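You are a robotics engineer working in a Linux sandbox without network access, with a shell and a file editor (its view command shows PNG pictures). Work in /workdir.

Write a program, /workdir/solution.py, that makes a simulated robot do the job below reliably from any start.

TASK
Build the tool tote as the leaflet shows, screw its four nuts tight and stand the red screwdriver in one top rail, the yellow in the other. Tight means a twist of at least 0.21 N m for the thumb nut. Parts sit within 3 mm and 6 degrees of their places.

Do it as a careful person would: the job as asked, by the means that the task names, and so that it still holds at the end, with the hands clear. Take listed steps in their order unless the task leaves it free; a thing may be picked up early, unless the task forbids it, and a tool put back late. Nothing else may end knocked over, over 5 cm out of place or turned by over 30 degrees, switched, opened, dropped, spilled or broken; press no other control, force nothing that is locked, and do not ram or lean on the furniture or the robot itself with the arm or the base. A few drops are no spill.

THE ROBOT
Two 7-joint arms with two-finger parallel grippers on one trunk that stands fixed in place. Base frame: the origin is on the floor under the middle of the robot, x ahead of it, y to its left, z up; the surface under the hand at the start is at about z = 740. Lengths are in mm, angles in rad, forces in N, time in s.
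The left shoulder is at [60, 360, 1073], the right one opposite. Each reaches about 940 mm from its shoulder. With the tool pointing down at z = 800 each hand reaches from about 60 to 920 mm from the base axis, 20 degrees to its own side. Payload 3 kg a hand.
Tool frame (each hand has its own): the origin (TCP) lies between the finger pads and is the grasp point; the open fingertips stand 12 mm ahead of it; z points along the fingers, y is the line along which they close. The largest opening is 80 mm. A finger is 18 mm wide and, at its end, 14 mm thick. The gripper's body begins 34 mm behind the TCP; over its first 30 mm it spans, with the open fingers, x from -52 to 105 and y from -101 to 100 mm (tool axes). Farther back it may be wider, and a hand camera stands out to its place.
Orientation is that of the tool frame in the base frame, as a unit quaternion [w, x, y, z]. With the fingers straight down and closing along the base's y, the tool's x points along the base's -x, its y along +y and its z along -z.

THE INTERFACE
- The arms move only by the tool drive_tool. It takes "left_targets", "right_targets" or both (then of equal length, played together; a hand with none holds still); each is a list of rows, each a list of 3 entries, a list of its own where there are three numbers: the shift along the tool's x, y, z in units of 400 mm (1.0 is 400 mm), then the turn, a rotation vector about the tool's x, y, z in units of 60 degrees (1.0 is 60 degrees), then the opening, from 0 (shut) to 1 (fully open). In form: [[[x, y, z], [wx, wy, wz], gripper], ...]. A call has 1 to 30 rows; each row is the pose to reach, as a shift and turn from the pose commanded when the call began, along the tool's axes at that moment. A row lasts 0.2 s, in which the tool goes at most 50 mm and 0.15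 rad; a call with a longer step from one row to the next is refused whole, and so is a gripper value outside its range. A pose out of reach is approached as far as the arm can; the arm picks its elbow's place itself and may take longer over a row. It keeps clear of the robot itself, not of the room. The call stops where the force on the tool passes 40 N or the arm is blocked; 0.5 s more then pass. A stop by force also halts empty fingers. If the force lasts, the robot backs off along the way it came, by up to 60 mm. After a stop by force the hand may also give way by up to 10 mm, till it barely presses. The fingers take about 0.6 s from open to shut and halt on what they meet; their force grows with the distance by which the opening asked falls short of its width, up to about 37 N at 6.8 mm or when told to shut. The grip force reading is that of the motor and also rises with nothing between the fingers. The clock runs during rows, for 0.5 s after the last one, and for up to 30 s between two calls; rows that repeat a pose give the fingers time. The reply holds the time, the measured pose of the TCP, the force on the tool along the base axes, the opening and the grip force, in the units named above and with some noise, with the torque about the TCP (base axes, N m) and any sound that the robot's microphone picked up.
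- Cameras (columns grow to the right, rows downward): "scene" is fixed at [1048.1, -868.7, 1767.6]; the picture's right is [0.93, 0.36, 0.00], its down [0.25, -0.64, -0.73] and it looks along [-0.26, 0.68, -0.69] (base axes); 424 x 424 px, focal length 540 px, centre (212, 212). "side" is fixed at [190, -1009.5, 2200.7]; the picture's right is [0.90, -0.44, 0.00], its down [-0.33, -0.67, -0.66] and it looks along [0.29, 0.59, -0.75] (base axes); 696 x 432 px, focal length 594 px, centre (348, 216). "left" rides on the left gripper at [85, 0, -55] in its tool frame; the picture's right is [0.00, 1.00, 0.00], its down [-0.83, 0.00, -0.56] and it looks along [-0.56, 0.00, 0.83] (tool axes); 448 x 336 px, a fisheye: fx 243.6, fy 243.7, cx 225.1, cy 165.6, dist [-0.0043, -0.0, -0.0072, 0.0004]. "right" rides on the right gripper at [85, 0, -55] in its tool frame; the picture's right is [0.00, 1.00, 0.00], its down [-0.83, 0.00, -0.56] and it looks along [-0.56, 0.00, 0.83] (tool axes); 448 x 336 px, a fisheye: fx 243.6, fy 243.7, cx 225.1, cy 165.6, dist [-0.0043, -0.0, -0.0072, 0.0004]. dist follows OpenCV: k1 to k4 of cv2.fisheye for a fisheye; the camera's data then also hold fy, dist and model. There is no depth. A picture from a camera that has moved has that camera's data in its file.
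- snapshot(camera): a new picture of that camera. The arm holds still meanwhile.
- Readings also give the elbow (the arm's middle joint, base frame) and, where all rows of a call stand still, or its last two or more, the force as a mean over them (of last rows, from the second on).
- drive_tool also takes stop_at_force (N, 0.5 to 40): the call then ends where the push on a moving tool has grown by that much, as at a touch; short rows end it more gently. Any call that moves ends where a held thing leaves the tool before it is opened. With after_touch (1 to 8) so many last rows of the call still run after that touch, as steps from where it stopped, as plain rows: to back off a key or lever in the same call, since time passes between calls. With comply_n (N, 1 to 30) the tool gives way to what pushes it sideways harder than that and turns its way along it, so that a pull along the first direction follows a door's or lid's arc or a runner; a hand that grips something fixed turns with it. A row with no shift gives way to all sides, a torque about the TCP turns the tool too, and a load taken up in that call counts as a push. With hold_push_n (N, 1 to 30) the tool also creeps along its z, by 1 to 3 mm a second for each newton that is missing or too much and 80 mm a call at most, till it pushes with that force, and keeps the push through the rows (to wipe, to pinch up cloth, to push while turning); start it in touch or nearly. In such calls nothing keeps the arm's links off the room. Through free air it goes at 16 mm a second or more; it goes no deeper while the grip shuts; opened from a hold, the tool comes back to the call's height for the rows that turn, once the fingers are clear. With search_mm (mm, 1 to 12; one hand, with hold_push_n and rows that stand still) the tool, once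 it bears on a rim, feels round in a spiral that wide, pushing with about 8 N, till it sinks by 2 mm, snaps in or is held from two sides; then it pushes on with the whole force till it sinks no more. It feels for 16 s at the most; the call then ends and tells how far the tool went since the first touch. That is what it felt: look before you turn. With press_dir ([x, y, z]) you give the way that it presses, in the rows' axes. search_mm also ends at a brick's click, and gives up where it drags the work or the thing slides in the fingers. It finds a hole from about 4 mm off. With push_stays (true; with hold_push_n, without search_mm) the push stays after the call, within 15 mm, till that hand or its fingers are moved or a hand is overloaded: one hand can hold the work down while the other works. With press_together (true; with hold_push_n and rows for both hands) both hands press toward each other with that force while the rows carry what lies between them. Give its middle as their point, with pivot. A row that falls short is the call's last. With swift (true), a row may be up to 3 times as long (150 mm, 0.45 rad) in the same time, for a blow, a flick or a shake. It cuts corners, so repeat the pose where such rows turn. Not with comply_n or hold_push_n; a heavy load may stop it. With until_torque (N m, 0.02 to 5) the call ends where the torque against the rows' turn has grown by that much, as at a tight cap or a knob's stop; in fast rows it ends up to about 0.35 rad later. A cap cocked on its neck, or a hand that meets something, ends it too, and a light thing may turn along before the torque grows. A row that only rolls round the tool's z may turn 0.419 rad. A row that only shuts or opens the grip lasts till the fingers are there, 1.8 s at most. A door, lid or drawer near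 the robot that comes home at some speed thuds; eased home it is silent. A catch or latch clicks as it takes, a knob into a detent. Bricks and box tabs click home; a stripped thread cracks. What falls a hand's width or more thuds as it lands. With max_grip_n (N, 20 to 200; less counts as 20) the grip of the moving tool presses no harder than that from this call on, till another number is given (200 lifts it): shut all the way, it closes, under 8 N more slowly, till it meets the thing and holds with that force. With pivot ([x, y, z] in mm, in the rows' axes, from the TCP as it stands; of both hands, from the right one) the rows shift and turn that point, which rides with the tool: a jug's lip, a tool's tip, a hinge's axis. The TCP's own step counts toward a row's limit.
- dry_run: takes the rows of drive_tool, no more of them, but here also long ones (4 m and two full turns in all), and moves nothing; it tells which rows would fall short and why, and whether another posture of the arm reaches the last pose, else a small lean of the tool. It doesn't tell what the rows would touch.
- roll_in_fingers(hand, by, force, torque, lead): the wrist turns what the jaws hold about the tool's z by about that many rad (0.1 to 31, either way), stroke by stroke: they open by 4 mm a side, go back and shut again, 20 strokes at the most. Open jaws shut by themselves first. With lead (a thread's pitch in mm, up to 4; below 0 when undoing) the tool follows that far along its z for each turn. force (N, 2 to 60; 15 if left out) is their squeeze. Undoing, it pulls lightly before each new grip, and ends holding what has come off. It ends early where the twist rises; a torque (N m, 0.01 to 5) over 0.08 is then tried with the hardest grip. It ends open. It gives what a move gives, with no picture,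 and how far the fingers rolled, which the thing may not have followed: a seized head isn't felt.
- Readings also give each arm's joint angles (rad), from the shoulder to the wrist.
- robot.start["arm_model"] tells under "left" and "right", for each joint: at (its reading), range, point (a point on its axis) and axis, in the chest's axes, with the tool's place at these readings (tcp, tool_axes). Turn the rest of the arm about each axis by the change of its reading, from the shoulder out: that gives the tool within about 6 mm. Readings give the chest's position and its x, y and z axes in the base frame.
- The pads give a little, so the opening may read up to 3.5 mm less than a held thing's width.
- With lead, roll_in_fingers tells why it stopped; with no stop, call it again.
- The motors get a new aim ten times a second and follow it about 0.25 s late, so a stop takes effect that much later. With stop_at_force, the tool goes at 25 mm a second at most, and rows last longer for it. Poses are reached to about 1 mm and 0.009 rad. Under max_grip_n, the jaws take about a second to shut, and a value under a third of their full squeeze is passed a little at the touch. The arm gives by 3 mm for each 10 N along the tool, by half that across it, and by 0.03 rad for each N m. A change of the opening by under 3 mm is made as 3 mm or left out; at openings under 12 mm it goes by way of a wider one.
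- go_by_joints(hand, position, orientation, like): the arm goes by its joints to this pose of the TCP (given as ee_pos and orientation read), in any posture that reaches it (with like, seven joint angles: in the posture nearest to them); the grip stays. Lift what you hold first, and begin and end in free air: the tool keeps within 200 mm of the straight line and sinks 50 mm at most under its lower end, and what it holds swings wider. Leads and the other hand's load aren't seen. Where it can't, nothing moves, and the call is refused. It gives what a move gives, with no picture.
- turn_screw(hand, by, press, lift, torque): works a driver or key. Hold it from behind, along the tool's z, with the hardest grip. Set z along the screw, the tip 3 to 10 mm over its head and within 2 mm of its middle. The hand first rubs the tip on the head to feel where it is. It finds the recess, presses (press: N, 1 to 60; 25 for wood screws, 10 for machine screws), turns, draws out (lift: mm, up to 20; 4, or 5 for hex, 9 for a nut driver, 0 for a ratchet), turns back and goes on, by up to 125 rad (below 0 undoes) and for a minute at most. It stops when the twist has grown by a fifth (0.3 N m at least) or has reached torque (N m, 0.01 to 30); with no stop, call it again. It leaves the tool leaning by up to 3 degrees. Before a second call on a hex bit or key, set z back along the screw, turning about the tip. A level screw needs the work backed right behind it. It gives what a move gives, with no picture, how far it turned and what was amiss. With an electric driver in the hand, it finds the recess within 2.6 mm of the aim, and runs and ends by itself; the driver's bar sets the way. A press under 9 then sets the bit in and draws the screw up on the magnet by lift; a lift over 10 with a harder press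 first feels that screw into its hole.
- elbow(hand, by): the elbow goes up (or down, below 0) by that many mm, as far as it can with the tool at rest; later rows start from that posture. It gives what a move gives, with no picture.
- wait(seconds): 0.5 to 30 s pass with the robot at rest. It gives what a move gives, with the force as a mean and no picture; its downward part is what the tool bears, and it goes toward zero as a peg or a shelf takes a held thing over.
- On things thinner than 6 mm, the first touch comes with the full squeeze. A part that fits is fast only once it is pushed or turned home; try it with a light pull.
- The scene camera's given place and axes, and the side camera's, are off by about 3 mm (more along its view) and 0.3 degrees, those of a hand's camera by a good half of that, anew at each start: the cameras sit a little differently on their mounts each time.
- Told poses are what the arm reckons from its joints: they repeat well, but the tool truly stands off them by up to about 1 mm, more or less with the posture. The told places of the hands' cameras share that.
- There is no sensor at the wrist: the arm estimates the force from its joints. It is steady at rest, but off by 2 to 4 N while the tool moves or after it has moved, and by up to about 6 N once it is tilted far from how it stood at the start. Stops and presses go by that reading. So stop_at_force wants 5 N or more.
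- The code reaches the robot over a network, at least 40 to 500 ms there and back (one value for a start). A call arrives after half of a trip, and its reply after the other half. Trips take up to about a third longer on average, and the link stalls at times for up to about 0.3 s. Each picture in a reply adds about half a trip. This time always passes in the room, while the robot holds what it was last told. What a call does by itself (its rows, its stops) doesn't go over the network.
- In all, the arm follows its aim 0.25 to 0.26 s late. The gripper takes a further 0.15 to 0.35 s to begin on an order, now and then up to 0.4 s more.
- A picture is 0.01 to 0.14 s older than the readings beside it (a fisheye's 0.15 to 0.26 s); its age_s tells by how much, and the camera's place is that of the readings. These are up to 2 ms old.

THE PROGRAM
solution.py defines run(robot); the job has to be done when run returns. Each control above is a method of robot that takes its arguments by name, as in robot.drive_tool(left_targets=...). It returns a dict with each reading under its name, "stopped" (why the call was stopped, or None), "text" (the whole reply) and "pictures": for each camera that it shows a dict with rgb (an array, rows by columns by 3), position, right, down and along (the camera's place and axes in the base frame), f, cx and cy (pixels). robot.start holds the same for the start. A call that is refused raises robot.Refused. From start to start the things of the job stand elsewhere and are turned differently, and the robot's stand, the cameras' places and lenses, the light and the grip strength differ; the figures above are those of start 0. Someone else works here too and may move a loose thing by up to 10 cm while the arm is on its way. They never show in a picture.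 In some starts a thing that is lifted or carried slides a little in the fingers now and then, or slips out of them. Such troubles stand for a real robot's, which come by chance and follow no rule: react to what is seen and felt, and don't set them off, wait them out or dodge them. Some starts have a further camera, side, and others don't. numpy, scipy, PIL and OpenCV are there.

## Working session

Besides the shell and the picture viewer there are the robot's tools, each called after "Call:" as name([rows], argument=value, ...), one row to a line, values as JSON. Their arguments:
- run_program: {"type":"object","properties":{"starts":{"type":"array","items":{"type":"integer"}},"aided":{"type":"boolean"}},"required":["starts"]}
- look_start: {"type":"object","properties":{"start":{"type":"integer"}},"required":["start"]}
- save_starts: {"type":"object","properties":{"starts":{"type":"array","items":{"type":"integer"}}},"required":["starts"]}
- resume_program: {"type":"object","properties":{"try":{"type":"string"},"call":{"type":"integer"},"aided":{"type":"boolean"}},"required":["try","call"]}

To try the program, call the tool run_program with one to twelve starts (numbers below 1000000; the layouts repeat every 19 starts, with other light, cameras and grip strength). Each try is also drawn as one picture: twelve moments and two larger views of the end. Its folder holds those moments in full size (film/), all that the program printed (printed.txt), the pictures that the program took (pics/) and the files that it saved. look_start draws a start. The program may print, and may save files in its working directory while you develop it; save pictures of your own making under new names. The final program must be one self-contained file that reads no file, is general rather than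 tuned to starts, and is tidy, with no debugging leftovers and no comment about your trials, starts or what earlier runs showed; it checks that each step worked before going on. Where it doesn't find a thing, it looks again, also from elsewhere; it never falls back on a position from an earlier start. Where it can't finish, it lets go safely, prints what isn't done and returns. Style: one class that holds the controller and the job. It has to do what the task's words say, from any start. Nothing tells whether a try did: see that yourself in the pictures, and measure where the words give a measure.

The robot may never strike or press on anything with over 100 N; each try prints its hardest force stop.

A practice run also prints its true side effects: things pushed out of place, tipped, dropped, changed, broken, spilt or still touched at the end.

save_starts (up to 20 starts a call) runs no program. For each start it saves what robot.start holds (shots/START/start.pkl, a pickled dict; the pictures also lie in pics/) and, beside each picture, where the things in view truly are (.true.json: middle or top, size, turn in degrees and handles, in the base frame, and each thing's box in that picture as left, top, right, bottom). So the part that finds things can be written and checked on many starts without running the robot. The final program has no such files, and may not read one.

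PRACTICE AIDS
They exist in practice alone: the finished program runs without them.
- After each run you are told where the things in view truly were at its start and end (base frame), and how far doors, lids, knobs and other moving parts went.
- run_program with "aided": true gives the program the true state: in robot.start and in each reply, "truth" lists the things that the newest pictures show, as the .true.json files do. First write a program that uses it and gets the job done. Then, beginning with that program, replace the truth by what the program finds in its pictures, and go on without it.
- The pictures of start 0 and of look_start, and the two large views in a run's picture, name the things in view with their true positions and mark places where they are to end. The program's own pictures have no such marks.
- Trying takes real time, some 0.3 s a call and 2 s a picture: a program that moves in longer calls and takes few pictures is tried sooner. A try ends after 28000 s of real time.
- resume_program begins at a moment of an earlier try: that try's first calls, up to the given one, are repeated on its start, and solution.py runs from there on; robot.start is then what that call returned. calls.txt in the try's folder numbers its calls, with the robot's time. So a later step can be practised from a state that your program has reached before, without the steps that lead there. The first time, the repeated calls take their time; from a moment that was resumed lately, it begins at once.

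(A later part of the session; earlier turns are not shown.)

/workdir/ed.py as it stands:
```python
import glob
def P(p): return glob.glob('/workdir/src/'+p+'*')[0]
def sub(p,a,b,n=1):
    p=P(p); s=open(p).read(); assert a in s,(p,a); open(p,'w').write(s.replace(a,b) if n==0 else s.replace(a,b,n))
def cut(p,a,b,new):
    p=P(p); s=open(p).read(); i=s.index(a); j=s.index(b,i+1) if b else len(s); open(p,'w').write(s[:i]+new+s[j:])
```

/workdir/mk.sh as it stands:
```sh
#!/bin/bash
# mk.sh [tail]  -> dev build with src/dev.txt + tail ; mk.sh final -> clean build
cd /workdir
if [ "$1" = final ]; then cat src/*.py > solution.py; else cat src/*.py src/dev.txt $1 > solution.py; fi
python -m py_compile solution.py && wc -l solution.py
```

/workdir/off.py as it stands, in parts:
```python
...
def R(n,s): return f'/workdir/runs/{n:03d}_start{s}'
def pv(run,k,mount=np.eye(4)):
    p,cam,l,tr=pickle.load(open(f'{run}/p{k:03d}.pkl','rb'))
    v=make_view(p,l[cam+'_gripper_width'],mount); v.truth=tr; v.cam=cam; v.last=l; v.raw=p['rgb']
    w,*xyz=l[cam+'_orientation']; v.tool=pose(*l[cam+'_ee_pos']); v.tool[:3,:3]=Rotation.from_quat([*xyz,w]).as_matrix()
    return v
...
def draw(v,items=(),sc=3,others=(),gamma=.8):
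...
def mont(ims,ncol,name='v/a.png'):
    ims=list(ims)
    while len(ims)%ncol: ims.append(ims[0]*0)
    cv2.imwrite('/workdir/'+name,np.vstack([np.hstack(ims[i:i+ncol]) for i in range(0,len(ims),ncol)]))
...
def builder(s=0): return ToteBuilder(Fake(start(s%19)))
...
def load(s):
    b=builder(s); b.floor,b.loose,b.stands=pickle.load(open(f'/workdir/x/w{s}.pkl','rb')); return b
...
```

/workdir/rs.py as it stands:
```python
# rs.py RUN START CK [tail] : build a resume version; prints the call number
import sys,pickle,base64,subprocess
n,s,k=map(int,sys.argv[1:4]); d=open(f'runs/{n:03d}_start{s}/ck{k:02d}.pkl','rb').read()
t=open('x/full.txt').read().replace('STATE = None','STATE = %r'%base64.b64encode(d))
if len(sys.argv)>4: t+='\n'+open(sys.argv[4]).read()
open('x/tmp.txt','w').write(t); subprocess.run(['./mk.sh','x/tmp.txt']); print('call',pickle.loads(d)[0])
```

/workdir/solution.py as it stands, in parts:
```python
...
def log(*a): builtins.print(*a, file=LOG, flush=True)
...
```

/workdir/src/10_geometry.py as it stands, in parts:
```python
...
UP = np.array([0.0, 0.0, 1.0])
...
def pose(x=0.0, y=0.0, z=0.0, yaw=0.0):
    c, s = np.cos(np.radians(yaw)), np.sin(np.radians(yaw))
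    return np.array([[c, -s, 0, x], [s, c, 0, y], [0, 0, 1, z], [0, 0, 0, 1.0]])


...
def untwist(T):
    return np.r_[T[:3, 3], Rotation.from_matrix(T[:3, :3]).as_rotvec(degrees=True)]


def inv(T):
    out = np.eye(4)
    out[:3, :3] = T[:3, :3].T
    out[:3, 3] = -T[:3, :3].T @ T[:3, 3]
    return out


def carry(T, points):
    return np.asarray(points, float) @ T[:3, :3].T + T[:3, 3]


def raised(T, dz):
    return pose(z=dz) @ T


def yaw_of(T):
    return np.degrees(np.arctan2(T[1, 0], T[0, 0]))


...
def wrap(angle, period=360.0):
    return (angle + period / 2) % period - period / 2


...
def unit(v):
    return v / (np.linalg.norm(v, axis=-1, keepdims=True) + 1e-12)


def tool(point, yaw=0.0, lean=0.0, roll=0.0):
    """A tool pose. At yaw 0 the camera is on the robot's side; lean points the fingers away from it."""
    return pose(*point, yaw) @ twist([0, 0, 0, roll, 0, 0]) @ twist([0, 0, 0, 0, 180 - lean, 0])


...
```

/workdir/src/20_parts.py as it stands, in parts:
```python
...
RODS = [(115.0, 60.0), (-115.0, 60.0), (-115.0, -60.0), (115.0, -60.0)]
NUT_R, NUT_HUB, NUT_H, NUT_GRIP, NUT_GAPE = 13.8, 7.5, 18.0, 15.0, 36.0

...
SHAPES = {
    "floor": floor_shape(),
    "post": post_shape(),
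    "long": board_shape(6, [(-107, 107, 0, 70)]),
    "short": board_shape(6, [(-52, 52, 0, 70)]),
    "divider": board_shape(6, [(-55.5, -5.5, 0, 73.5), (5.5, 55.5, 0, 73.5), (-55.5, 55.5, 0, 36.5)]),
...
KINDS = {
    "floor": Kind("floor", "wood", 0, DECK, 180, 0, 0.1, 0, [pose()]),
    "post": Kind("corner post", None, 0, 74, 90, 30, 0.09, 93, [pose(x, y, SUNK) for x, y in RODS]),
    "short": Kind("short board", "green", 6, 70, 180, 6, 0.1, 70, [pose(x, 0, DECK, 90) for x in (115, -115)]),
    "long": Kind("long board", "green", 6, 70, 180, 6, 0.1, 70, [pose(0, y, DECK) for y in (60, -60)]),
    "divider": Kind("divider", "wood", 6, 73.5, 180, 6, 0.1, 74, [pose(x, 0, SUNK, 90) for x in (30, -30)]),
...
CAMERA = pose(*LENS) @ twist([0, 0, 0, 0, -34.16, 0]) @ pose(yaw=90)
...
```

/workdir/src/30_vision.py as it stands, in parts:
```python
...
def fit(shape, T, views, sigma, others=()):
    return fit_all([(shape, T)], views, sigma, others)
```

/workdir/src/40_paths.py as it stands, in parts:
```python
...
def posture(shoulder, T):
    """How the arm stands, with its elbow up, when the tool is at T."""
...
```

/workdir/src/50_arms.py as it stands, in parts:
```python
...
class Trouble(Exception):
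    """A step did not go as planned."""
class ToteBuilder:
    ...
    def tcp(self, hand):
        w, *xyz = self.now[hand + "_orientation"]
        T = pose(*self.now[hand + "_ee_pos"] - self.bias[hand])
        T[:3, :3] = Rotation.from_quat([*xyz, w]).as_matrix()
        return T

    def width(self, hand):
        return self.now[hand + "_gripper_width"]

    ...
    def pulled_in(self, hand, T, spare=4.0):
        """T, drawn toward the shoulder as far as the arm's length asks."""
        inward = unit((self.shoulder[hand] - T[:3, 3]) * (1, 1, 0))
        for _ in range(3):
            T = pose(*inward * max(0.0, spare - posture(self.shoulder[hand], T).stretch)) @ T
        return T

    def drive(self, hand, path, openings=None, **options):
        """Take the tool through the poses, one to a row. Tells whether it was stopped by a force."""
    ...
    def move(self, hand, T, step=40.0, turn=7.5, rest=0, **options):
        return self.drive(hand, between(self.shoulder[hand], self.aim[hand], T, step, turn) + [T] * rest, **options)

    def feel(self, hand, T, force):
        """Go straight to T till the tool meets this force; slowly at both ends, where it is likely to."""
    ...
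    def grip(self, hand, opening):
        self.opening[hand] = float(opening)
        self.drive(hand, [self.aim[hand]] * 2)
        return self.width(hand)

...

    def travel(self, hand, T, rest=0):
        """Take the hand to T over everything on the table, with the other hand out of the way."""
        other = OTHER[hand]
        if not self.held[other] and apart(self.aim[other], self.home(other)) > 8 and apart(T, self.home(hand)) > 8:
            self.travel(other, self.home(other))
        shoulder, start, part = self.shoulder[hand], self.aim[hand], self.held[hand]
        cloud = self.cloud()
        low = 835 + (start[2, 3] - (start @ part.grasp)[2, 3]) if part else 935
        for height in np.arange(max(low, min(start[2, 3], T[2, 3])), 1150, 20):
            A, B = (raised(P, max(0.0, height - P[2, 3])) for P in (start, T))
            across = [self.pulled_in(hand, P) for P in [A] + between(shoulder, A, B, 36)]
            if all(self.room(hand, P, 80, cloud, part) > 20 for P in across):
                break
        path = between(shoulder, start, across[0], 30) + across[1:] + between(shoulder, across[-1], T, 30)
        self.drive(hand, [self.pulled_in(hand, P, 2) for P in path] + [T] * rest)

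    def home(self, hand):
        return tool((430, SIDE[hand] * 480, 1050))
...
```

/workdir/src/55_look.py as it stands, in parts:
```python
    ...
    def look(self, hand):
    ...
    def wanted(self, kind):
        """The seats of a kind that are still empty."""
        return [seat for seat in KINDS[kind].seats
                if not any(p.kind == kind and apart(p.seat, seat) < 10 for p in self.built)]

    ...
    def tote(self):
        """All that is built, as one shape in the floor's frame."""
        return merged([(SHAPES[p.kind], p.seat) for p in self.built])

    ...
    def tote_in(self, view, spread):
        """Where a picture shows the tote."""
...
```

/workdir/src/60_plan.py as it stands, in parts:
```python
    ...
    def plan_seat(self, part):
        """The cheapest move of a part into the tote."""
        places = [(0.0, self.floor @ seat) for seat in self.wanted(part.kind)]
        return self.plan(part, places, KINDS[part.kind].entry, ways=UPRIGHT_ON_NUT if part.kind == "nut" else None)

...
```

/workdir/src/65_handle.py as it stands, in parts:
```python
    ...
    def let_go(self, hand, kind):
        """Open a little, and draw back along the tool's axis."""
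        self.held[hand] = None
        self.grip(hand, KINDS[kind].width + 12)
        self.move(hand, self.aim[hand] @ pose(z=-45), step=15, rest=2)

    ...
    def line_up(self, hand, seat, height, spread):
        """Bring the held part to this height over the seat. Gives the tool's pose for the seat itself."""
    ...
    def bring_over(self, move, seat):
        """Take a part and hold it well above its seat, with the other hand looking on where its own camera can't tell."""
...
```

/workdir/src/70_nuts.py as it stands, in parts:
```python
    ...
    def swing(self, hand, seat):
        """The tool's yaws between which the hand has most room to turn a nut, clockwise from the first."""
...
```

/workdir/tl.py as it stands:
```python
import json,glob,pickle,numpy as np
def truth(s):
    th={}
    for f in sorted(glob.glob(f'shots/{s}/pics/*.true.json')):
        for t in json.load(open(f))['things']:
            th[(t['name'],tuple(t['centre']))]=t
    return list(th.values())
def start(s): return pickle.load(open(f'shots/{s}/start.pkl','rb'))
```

View /workdir/v/a.png

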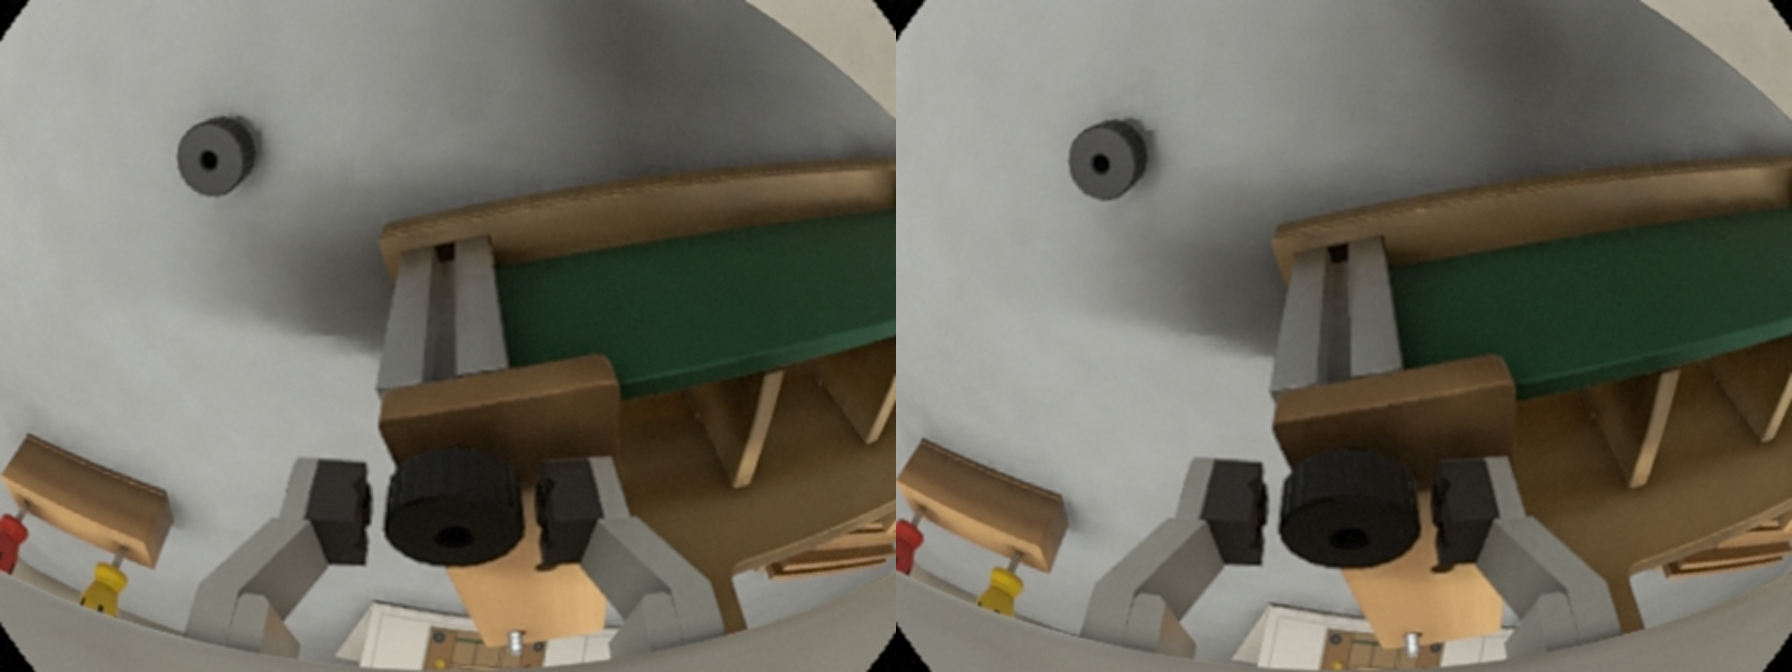

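```bash
cd /workdir; python - <<'E'
from off import *
for s in (3,13):
  for k in range(0,19):
    try: n,d=pickle.load(open(R(15,s)+f'/ck{k:02d}.pkl','rb'))
    except: break
    print(s,k,untwist(d['floor'])[:3], d['floor'][2,:2]*57.3, d['bias']['right'],d['bias']['left'])
E
grep -c . runs/017_start3/calls.txt; tail -12 runs/017_start3/calls.txt
```

```text
3 0 [718.04  44.05 740.  ] [0. 0.] [0.06 0.18 0.08] [ 1.21 -0.43 -0.5 ]
3 1 [719.15  43.   740.3 ] [0.33 0.13] [0.25 0.1  0.  ] [ 1.21 -0.43 -0.5 ]
3 2 [720.41  42.54 738.89] [0.02 0.19] [-0.02  0.21  0.15] [ 1.21 -0.43 -0.5 ]
3 3 [720.41  42.54 738.89] [0.02 0.19] [-0.44  0.2   0.05] [ 1.21 -0.43 -0.5 ]
3 4 [720.41  42.54 738.89] [0.02 0.19] [-0.06  0.36  0.18] [ 1.21 -0.43 -0.5 ]
3 5 [655.94  -0.26 740.05] [-0.1   0.15] [ 0.03  0.37 -0.03] [ 1.21 -0.43 -0.5 ]
3 6 [655.8   -0.37 740.21] [0.04 0.33] [0.09 0.5  0.04] [ 1.21 -0.43 -0.5 ]
3 7 [655.8   -0.37 740.21] [0.04 0.33] [0.09 0.5  0.04] [ 1.21 -0.43 -0.5 ]
3 8 [656.32  -0.61 740.55] [-0.04  0.02] [-0.34  0.3  -0.56] [ 1.21 -0.43 -0.5 ]
3 9 [654.57   0.72 740.41] [0.21 0.03] [-0.09  0.09 -0.09] [ 1.38 -0.59  0.04]
3 10 [654.59   0.21 740.3 ] [-0.    0.27] [-0.16  0.14  0.03] [ 1.16 -0.43 -0.09]
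3 11 [654.51   0.48 740.36] [0.28 0.11] [-0.27  0.42 -0.  ] [ 0.78 -0.09 -0.4 ]
3 12 [654.51   0.48 740.36] [0.28 0.11] [-0.27  0.42 -0.  ] [ 1.2  -0.17 -0.29]
3 13 [654.22  -0.02 740.04] [0.18 0.31] [-0.    0.06 -0.16] [ 1.02 -0.15 -0.2 ]
3 14 [654.28   0.07 740.43] [0.1  0.12] [-0.31  0.26 -0.01] [ 1.41 -0.41 -0.12]
3 15 [654.64   0.82 739.58] [ 0.13 -0.26] [-0.18  0.22  0.01] [ 1.38 -0.02 -0.13]
3 16 [653.95   0.34 739.85] [-0.01  0.02] [ 0.01  0.43 -0.11] [ 1.34 -0.6  -0.18]
3 17 [656.8    0.3  742.35] [ 0.   -0.23] [-0.07  0.31  0.02] [ 1.34 -0.6  -0.18]
3 18 [652.8    0.56 742.1 ] [ 0.06 -0.33] [ 0.06  0.14 -0.07] [ 1.34 -0.6  -0.18]
13 0 [720.82  65.51 740.  ] [0. 0.] [-0.4   0.23  0.19] [ 1.25  1.37 -0.2 ]
13 1 [722.41  64.98 739.68] [-0.   -0.08] [-0.2   0.23 -0.26] [ 1.25  1.37 -0.2 ]
13 2 [721.74  65.39 740.07] [-0.09 -0.06] [-0.22 -0.02  0.09] [ 1.25  1.37 -0.2 ]
13 3 [721.74  65.39 740.07] [-0.09 -0.06] [-0.3   0.12  0.15] [ 1.25  1.37 -0.2 ]
13 4 [635.15 -14.13 739.77] [-0.01 -0.07] [-0.65  0.17 -0.17] [ 1.25  1.37 -0.2 ]
13 5 [634.57 -13.5  740.28] [-0.18  0.2 ] [0.   0.03 0.2 ] [ 1.25  1.37 -0.2 ]
13 6 [634.57 -13.5  740.28] [-0.18  0.2 ] [-0.16  0.09 -0.08] [ 1.25  1.37 -0.2 ]
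13 7 [634.84 -13.68 740.16] [-0.29  0.02] [0.05 0.07 0.02] [ 1.25  1.37 -0.2 ]
13 8 [634.84 -13.68 740.16] [-0.29  0.02] [0.05 0.07 0.02] [ 1.25  1.37 -0.2 ]
13 9 [634.06 -13.87 739.99] [ 0.  -0.1] [-0.21  0.18  0.05] [ 1.04  0.98 -0.31]
13 10 [633.92 -13.75 740.22] [0.23 0.01] [-0.09  0.05 -0.01] [ 1.08  1.19 -0.08]
13 11 [633.63 -14.27 739.75] [0.03 0.04] [-0.01  0.37 -0.42] [ 1.12  1.05 -0.15]
13 12 [633.63 -14.27 739.75] [0.03 0.04] [-0.01  0.37 -0.42] [ 1.19  1.04 -0.39]
13 13 [634.4  -14.57 738.96] [ 0.06 -0.08] [-0.29 -0.06 -0.  ] [ 1.01  1.07 -0.18]
13 14 [634.05 -14.11 740.04] [ 0.04 -0.11] [-0.27  0.56  0.19] [ 1.41  1.06 -0.61]
13 15 [634.4  -14.07 740.12] [-0.04 -0.15] [-0.07  0.04  0.  ] [ 1.04  0.98 -0.16]
13 16 [633.71 -14.48 738.73] [-0.24 -0.02] [-0.15  0.18 -0.06] [ 0.88  1.35 -0.34]
13 17 [635.22 -14.25 739.5 ] [-0.26  0.04] [-0.43  0.02 -0.24] [ 0.88  1.35 -0.34]
13 18 [628.04 -14.68 740.75] [-0.16 -0.16] [-0.14 -0.15  0.01] [ 0.88  1.35 -0.34]
484
473 750.7 s snapshot
474 752.1 s drive_tool
475 753.8 s drive_tool
476 755.4 s drive_tool
477 759.4 s drive_tool
478 760.6 s drive_tool
479 760.7 s snapshot
480 764.2 s drive_tool
481 766.0 s drive_tool
482 767.8 s drive_tool
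483 767.9 s snapshot
484 771.6 s drive_tool
```

```bash
cd /workdir; cat > t.py <<'E'
from off import *
import off
off.log=print
n,d=pickle.load(open(R(17,3)+'/ck00.pkl','rb'))
b=builder(3); b.__dict__.update(d); M=d['mount']['right']
ims=[]
for k in (2,4):
    v=pv(R(17,3),k,M); v.tool=v.told@inv(CAMERA)
    for z,sz in ((740,.2),(742,1)):
        T0=pose(652.3,0,z,118)
        T,q,sp=fit(b.tote(),T0,[v],(2,2,sz,.2,.2,1)); print(k,untwist(T),T[2,:2]*57.3,q)
        ims.append(draw(v,[(b.tote(),T)],3)[150:900,0:1000] if k==2 else draw(v,[(b.tote(),T)],3)[250:1000,344:1344])
    for kind in ('floor','post','rail','long','short'):
      for p in b.built:
        if p.kind==kind:
            others=[(SHAPES[o.kind],T@o.seat) for o in b.built if o is not p]
            P,q,sp=fit(SHAPES[kind],T@p.seat,[v],(1.5,1.5,2,.2,.2,1),others)
            if sp[2]<.6: print('  ',kind,p.seat[:2,3],untwist(inv(T@p.seat)@P),round(q,2),sp[:3])
print([ (t['name'],t['centre'],t.get('foot_top_z')) for t in v.truth])
mont(ims,2)
E
python t.py
```

```text
2 [652.42  -0.26 740.94  -0.65   0.27 117.89] [-0.58 -0.08] 0.6811490058898926
2 [651.61  -0.53 742.37  -0.04   0.08 118.26] [-0.06  0.04] 0.742393970489502
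   rail [-104.   -0.] [-0.4  -0.1  -0.11 -0.08 -0.02 -0.04] 0.9 [0.11 0.17 0.2 ]
4 [653.15  -0.21 740.28   0.11   0.51 117.85] [-0.14  0.42] 0.500555157661438
4 [652.19  -0.07 742.67  -0.17  -0.06 117.97] [-0.09 -0.11] 0.6710130572319031
   rail [-104.   -0.] [-1.78 -0.53 -0.74 -0.01 -0.01 -0.08] 0.63 [0.34 0.23 0.42]
[('tote floor', [652.0, 0.0, 793.0], [740.0, 847.0]), ('slotted corner post', [545.0, 74.0, 791.0], [754.0, 828.0]), ('slotted corner post', [653.0, -130.0, 791.0], [754.0, 828.0]), ('slotted corner post', [758.0, -74.0, 791.0], [754.0, 828.0]), ('slotted corner post', [652.0, 130.0, 791.0], [754.0, 828.0]), ('long side board', [598.0, -28.0, 793.0], [758.0, 828.0]), ('short end board', [706.0, -101.0, 793.0], [758.0, 828.0]), ('notched divider', [638.0, 27.0, 791.0], [754.0, 827.0]), ('long side board', [705.0, 28.0, 793.0], [758.0, 828.0]), ('short end board', [600.0, 102.0, 793.0], [758.0, 828.0]), ('notched divider', [665.0, -26.0, 791.0], [754.0, 827.0]), ('handle board', [652.0, 0.0, 828.0], [754.0, 902.0]), ('top rail', [603.0, 91.0, 833.0], [828.0, 838.0]), ('short screwdriver', [882.0, -384.0, 812.0], [745.0, 879.0]), ('top rail', [701.0, -91.0, 833.0], [828.0, 838.0]), ('short screwdriver', [886.0, -296.0, 812.0], [745.0, 879.0])]
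```

View /workdir/v/a.png

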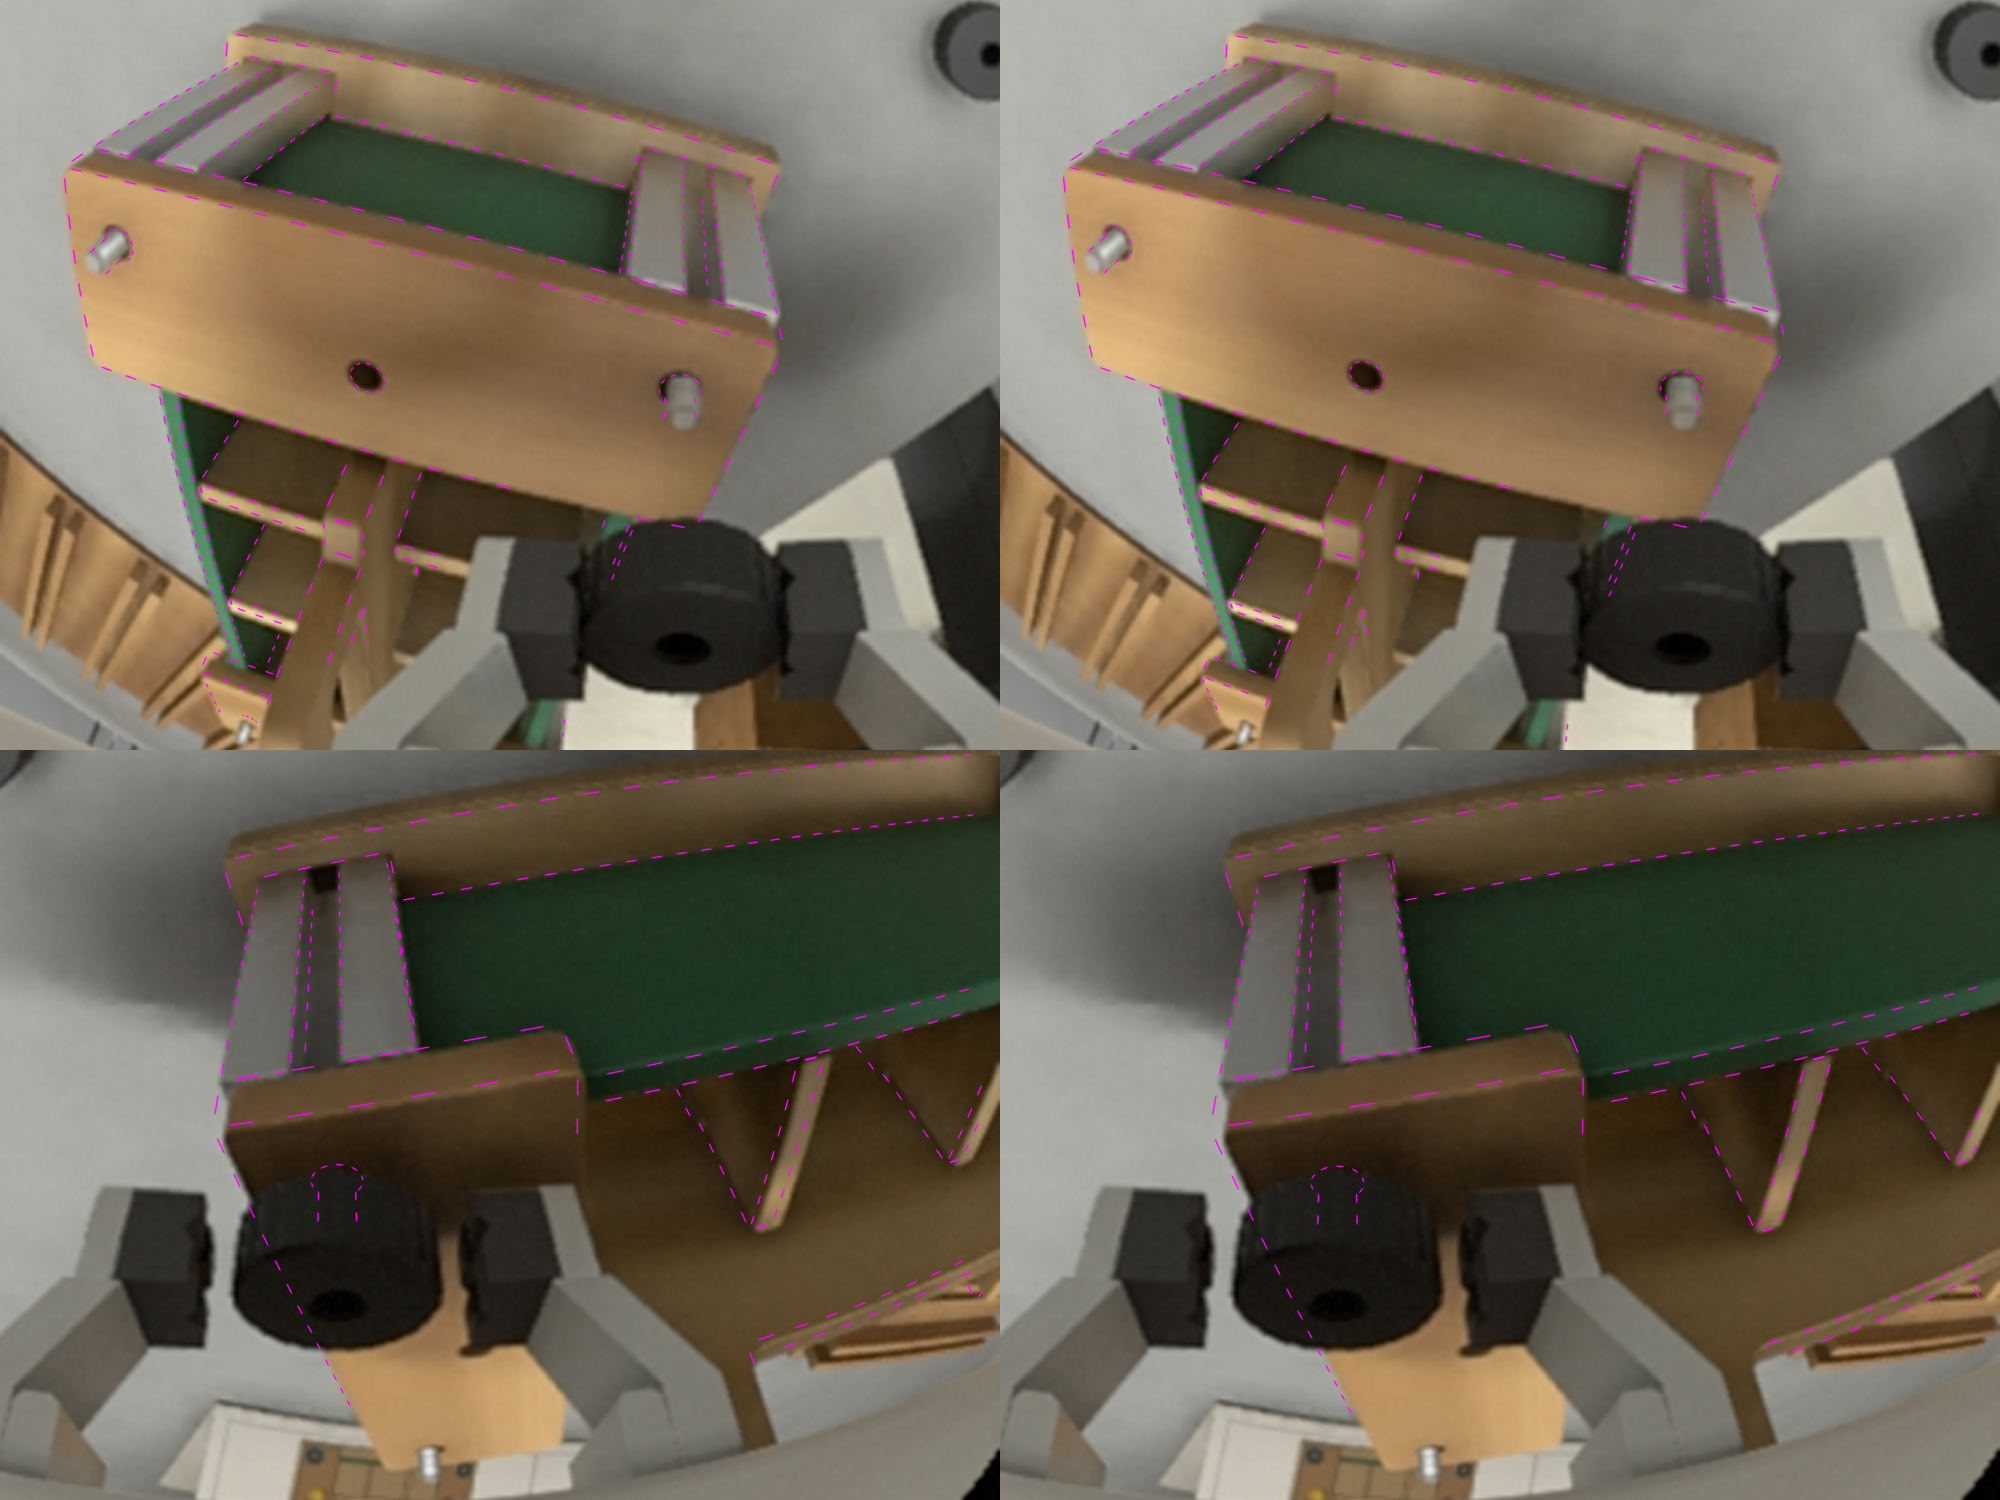

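```bash
cd /workdir; cat > t.py <<'E'
from off import *
for s in (3,13):
  b=builder(s); row=[]
  for f in sorted(glob.glob(R(15,s)+'/p*.pkl')):
    k=int(f[-7:-4]); p,cam,l,tr=pickle.load(open(f,'rb'))
    w,*xyz=l[cam+'_orientation']; T=pose(*l[cam+'_ee_pos']); T[:3,:3]=Rotation.from_quat([*xyz,w]).as_matrix()
    P=posture(b.shoulder[cam],T); ax=unit(P.wrist-b.shoulder[cam]); e=np.array(l[cam+'_elbow'])-b.shoulder[cam]
    up=unit(UP-ax*ax[2]); side=np.cross(ax,up); ang=np.degrees(np.arctan2(e@side,e@up))
    row.append(f"{k}{cam[0]}:{ang:.0f}/{np.degrees(l[cam+'_joint angles'][6]):.0f}/{P.turn:.0f}")
  print(' '.join(row[::2]))
E
python t.py
```

```text
0l:4/-9/-39 2l:-2/8/-52 4l:-4/15/-59 6l:-1/1/-45 8r:-5/-9/39 10r:1/8/52 12r:3/14/58 14r:-0/0/45 16r:-5/88/135 18r:21/-82/-45 20l:-10/95/-135 22l:-34/-73/45 24r:13/56/88 26r:24/54/83 28r:26/57/83 30r:34/21/50 32r:30/61/90 34r:40/-50/-28 36r:38/-46/-27 38r:25/41/64 40r:23/-21/-5 42r:36/-26/-7 44r:26/19/52 46r:23/12/41 48r:25/15/41 50r:38/-3/22 52r:59/-87/-65 54r:58/-90/-68 56l:-26/-59/40 58r:51/-94/-73 60r:51/-94/-73 62r:51/-94/-73 64l:-21/-78/55 66r:53/-89/-70 68r:53/-89/-70 70r:53/-89/-70 72l:-27/-76/51 74r:-51/-43/49 76r:-51/-43/49 78r:-51/-43/49 80l:-35/-91/64 82l:-30/-85/56 84r:-39/-53/48 86r:-39/-53/48 88r:-39/-53/48 90l:-22/-67/42 92r:56/-96/-74 94r:56/-96/-74 96r:56/-96/-74 98r:56/-96/-74 100l:-5/88/-128 102r:57/-101/-76 104r:57/-101/-76 106r:57/-101/-76 108l:-33/-84/48 110r:-44/-55/49 112r:-44/-55/49 114r:-44/-55/49 116r:-45/-192/-126 118r:-41/-202/-138 120r:-53/-91/-4 122r:-65/-19/60 124r:-65/-19/59 126r:-64/-20/58 128r:-64/-21/57
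0l:5/-9/-39 2l:-2/8/-52 4l:-4/14/-58 6l:-0/1/-45 8r:-7/-10/39 10r:-1/7/52 12r:1/14/59 14r:-4/-2/45 16r:-8/87/135 18r:18/-83/-45 20l:-9/95/-135 22l:-33/-74/45 24r:24/-24/12 26r:16/47/84 28r:15/47/84 30r:4/-8/32 32r:10/38/76 34r:32/-144/-120 36r:5/96/140 38r:13/46/84 40r:14/26/61 42r:26/-61/-25 44r:16/62/98 46r:14/34/71 48r:15/15/46 50r:17/7/46 52r:20/52/92 54r:19/52/91 56l:-24/-60/40 58r:2/-84/-39 60r:2/-84/-39 62r:2/-84/-39 64l:-22/-77/54 66r:-0/-110/-63 68r:-0/-110/-63 70r:-0/-110/-63 72l:-32/-73/51 74r:-2/47/85 76r:-2/48/84 78r:-2/48/85 80l:-10/102/-141 82l:-9/103/-143 84r:-17/33/107 86r:-17/33/107 88r:-17/33/107 90l:-24/-66/42 92r:-0/-96/-49 94r:-0/-96/-49 96r:-0/-96/-49 98l:-21/-82/56 100r:-1/-101/-54 102r:-1/-101/-54 104r:-1/-101/-54 106l:-33/-83/48 108r:-3/-7/48 110r:-3/-7/48 112r:-3/-7/48 114r:-3/-7/48 116r:-2/-59/-13 118r:-3/51/98 120r:-11/91/140 122r:-1/30/76 124r:-1/29/75 126r:-1/28/74 128r:-1/29/75 130r:-1/30/75 132r:-0/30/76
```

```bash
cd /workdir
python - <<'E'
from ed import *
sub('20','13.8, 7.5, 18.0, 15.0, 36.0','13.8, 5.4, 16.0, 15.5, 36.0')
sub('50','''    def travel(self, hand, T, rest=0):''','''    def raise_elbow(self, hand):
        """The arm lets its elbow wander sideways, but reach and room are reckoned with it up."""
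        arm = posture(self.shoulder[hand], self.aim[hand]).wrist - self.shoulder[hand]
        aside = unit(np.cross(arm, UP)) @ (self.now[hand + "_elbow"] - self.shoulder[hand])
        if abs(aside) > 55:
            self.now = self.robot.elbow(hand=hand, by=300)
            log("elbow", aside, unit(np.cross(arm, UP)) @ (self.now[hand + "_elbow"] - self.shoulder[hand]))

    def travel(self, hand, T, rest=0):''')
sub('50','''        self.drive(hand, [self.pulled_in(hand, P, 2) for P in path] + [T] * rest)
''','''        self.drive(hand, [self.pulled_in(hand, P, 2) for P in path] + [T] * rest)
        self.raise_elbow(hand)
''')
E
cat > x/e4.txt <<'E'
def nut_seen(b, hand, seat, h):
    v = b.look(hand); old = b.floor; b.floor = b.tote_in(v, 2)
    T, q, sp = fit(SHAPES['nut'], raised(b.floor @ seat, h), [v], (0.15, 0.15, 2, 0.3, 0.3, 0), [(b.tote(), b.floor)])
    h = (inv(b.floor @ seat) @ T)[2, 3]
    log('NUT h', round(h, 2), round(q, 2), sp[2].round(2), 'tote', untwist(b.floor)[[0, 1, 2, 5]])
    return h
def rolled(T, angle, step=23): return [T @ pose(yaw=a) for a in np.linspace(0, angle, int(abs(angle) / step) + 2)[1:]]
CNT = [0]
def screw_on(self, move):
    b = self; k = CNT[0]; CNT[0] += 1
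    hand, nut = move.hand, move.part
    seat = inv(self.floor) @ move.place
    first, last = self.swing(hand, seat); log('swing', first, last)
    seat = inv(self.floor) @ tool(carry(move.place, move.grasp[:3, 3]), first) @ inv(move.grasp)
    self.bring_over(move, seat)
    goal = self.line_up(hand, seat @ pose(*[(0, 0), (2.5, 0), (0, 1.2), (0, 0)][k]), KINDS["nut"].entry + 4, 3)
    self.feel(hand, goal, 5)
    log("height nut", self.tcp(hand)[2, 3] - goal[2, 3])
    self.drive(hand, [self.aim[hand]] * 5, hold_push_n=5)
    log("height nut pushed", self.tcp(hand)[2, 3] - goal[2, 3])
    nut_seen(b, hand, seat, 7)
    if k in (0, 1) or self.tcp(hand)[2, 3] - goal[2, 3] > 7.3:
        self.drive(hand, [self.aim[hand]] * 3, hold_push_n=5, search_mm=4)
        log("height nut searched", self.tcp(hand)[2, 3] - goal[2, 3], self.now['stopped'])
        nut_seen(b, hand, seat, 7)
    self.drive(hand, rolled(self.aim[hand], first - last, 8), hold_push_n=5)
    h = self.tcp(hand)[2, 3] - goal[2, 3]; log("height nut turned", h)
    self.held[hand] = None
    self.grip(hand, NUT_GAPE)
    h = nut_seen(b, hand, seat, h); turned = first - last
    TQ = [0.3, 0.4, 0.2, 0.3][k]
    for stroke in range(60):
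        spot = carry(self.floor @ seat, (0, 0, NUT_GRIP + max(h, 0)))
        yaw = yaw_of(self.aim[hand] @ inv(tool((0, 0, 0))))
        at = tool(spot, yaw); back = [self.aim[hand], at] + rolled(at, wrap(yaw - first + 90) - 90)
        self.drive(hand, back + back[-1:] * 2, openings=[NUT_GAPE] * (len(back) + 1) + [0])
        if self.width(hand) < 24: raise Trouble('no nut')
        tight = self.drive(hand, rolled(self.aim[hand], first - last, 23 if h > 1.0 or k == 3 else 6), until_torque=TQ)
        a = abs(wrap(first - yaw_of(self.tcp(hand) @ inv(tool((0, 0, 0)))))); turned += a; h -= a / 360
        log("stroke", stroke, round(turned / 360, 2), round(h, 2), tight)
        if tight or h < 1.0 or stroke % 4 == 3:
            old = self.floor; h = nut_seen(b, hand, seat, h)
            if (tight and h < 0.6) or abs(wrap(yaw_of(old) - yaw_of(self.floor))) > 2: break
    for i in range(4):
        self.drive(hand, [self.aim[hand] @ pose(yaw=2)] * 4); nut_seen(b, hand, seat, 0)
    self.let_go(hand, "nut")
    nut_seen(b, hand, seat, 0)
    self.built.append(SimpleNamespace(kind="nut", seat=seat))
    if k == 3: raise Trouble('done')
ToteBuilder.screw_on = screw_on
E
sed -i "/len(b.wanted('nut')) == 3/d" x/full.txt; python rs.py 15 3 18 x/e4.txt; cat > t.py <<'E'
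from off import *
n,d=pickle.load(open(R(15,3)+'/ck18.pkl','rb'))
b=builder(3); b.__dict__.update(d)
for s in b.wanted('nut'): print(b.swing('right',s))
for p in b.loose:
    if p.kind=='nut': m=b.plan_seat(p); print(m and (m.hand,m.cost))
E
python t.py
```

```text
1689 solution.py
call 459
(np.float64(41.78234848691412), np.float64(-69.21765151308588))
(np.float64(135.23854111198352), np.float64(15.238541111983523))
(np.float64(223.30179993982256), np.float64(100.30179993982257))
(np.float64(240.64138358112592), np.float64(192.64138358112592))
('right', np.float64(1.3932389953379356))
('right', np.float64(1.3730805852590713))
('right', np.float64(1.749179804764224))
('right', np.float64(1.3744365056909051))
```

Call:
resume_program(try="015_start3", call=459)

```text
start 3: the program ran to its end; ended at 1541 s after 406 calls; force stops 0; side effects: none; picture: runs/018_start3/film.png
truly, at the start (base frame, mm): tote floor middle [720.0, 44.0, 793.0], turned 175.0 degrees; slotted corner post middle [552.0, -130.0, 777.0], turned -17.0 degrees; slotted corner post middle [801.0, -295.0, 777.0], turned -92.0 degrees; slotted corner post middle [884.0, -86.0, 777.0], turned 32.0 degrees; slotted corner post middle [758.0, -88.0, 777.0], turned 106.0 degrees; long side board middle [722.0, 360.0, 781.0], turned -92.0 degrees; short end board middle [594.0, 294.0, 781.0], turned -92.0 degrees; notched divider middle [657.0, 290.0, 783.0], turned -92.0 degrees; long side board middle [785.0, 358.0, 781.0], turned -92.0 degrees; short end board middle [598.0, 434.0, 781.0], turned -92.0 degrees; notched divider middle [661.0, 434.0, 783.0], turned -92.0 degrees; handle board middle [848.0, 356.0, 820.0], turned -92.0 degrees; top rail middle [722.0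, -150.0, 745.0], turned 91.0 degrees; short screwdriver middle [882.0, -384.0, 812.0], turned -92.0 degrees; top rail middle [746.0, -220.0, 745.0], turned -89.0 degrees; short screwdriver middle [886.0, -296.0, 812.0], turned -92.0 degrees
truly, at the end (base frame, mm): tote floor middle [655.0, -2.0, 793.0], turned 112.0 degrees; slotted corner post middle [556.0, 81.0, 791.0], turned -68.0 degrees; slotted corner post middle [643.0, -131.0, 791.0], turned -67.0 degrees; slotted corner post middle [753.0, -86.0, 791.0], turned 112.0 degrees; slotted corner post middle [667.0, 127.0, 791.0], turned 23.0 degrees; long side board middle [599.0, -25.0, 793.0], turned -68.0 degrees; short end board middle [698.0, -108.0, 793.0], turned -158.0 degrees; notched divider middle [644.0, 26.0, 791.0], turned -158.0 degrees; long side board middle [710.0, 21.0, 793.0], turned -68.0 degrees; short end board middle [612.0, 104.0, 793.0], turned -157.0 degrees; notched divider middle [666.0, -30.0, 791.0], turned -158.0 degrees; handle board middle [655.0, -2.0, 828.0], turned -68.0 degrees; top rail middle [615.0, 94.0, 833.0], turned 113.0 degrees; short screwdriver middle [882.0, -384.0, 812.0], turned -92.0 degrees; top rail middle [694.0, -98.0, 833.0], turned -68.0 degrees; short screwdriver middle [886.0, -296.0, 812.0], turned -92.0 degrees
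```

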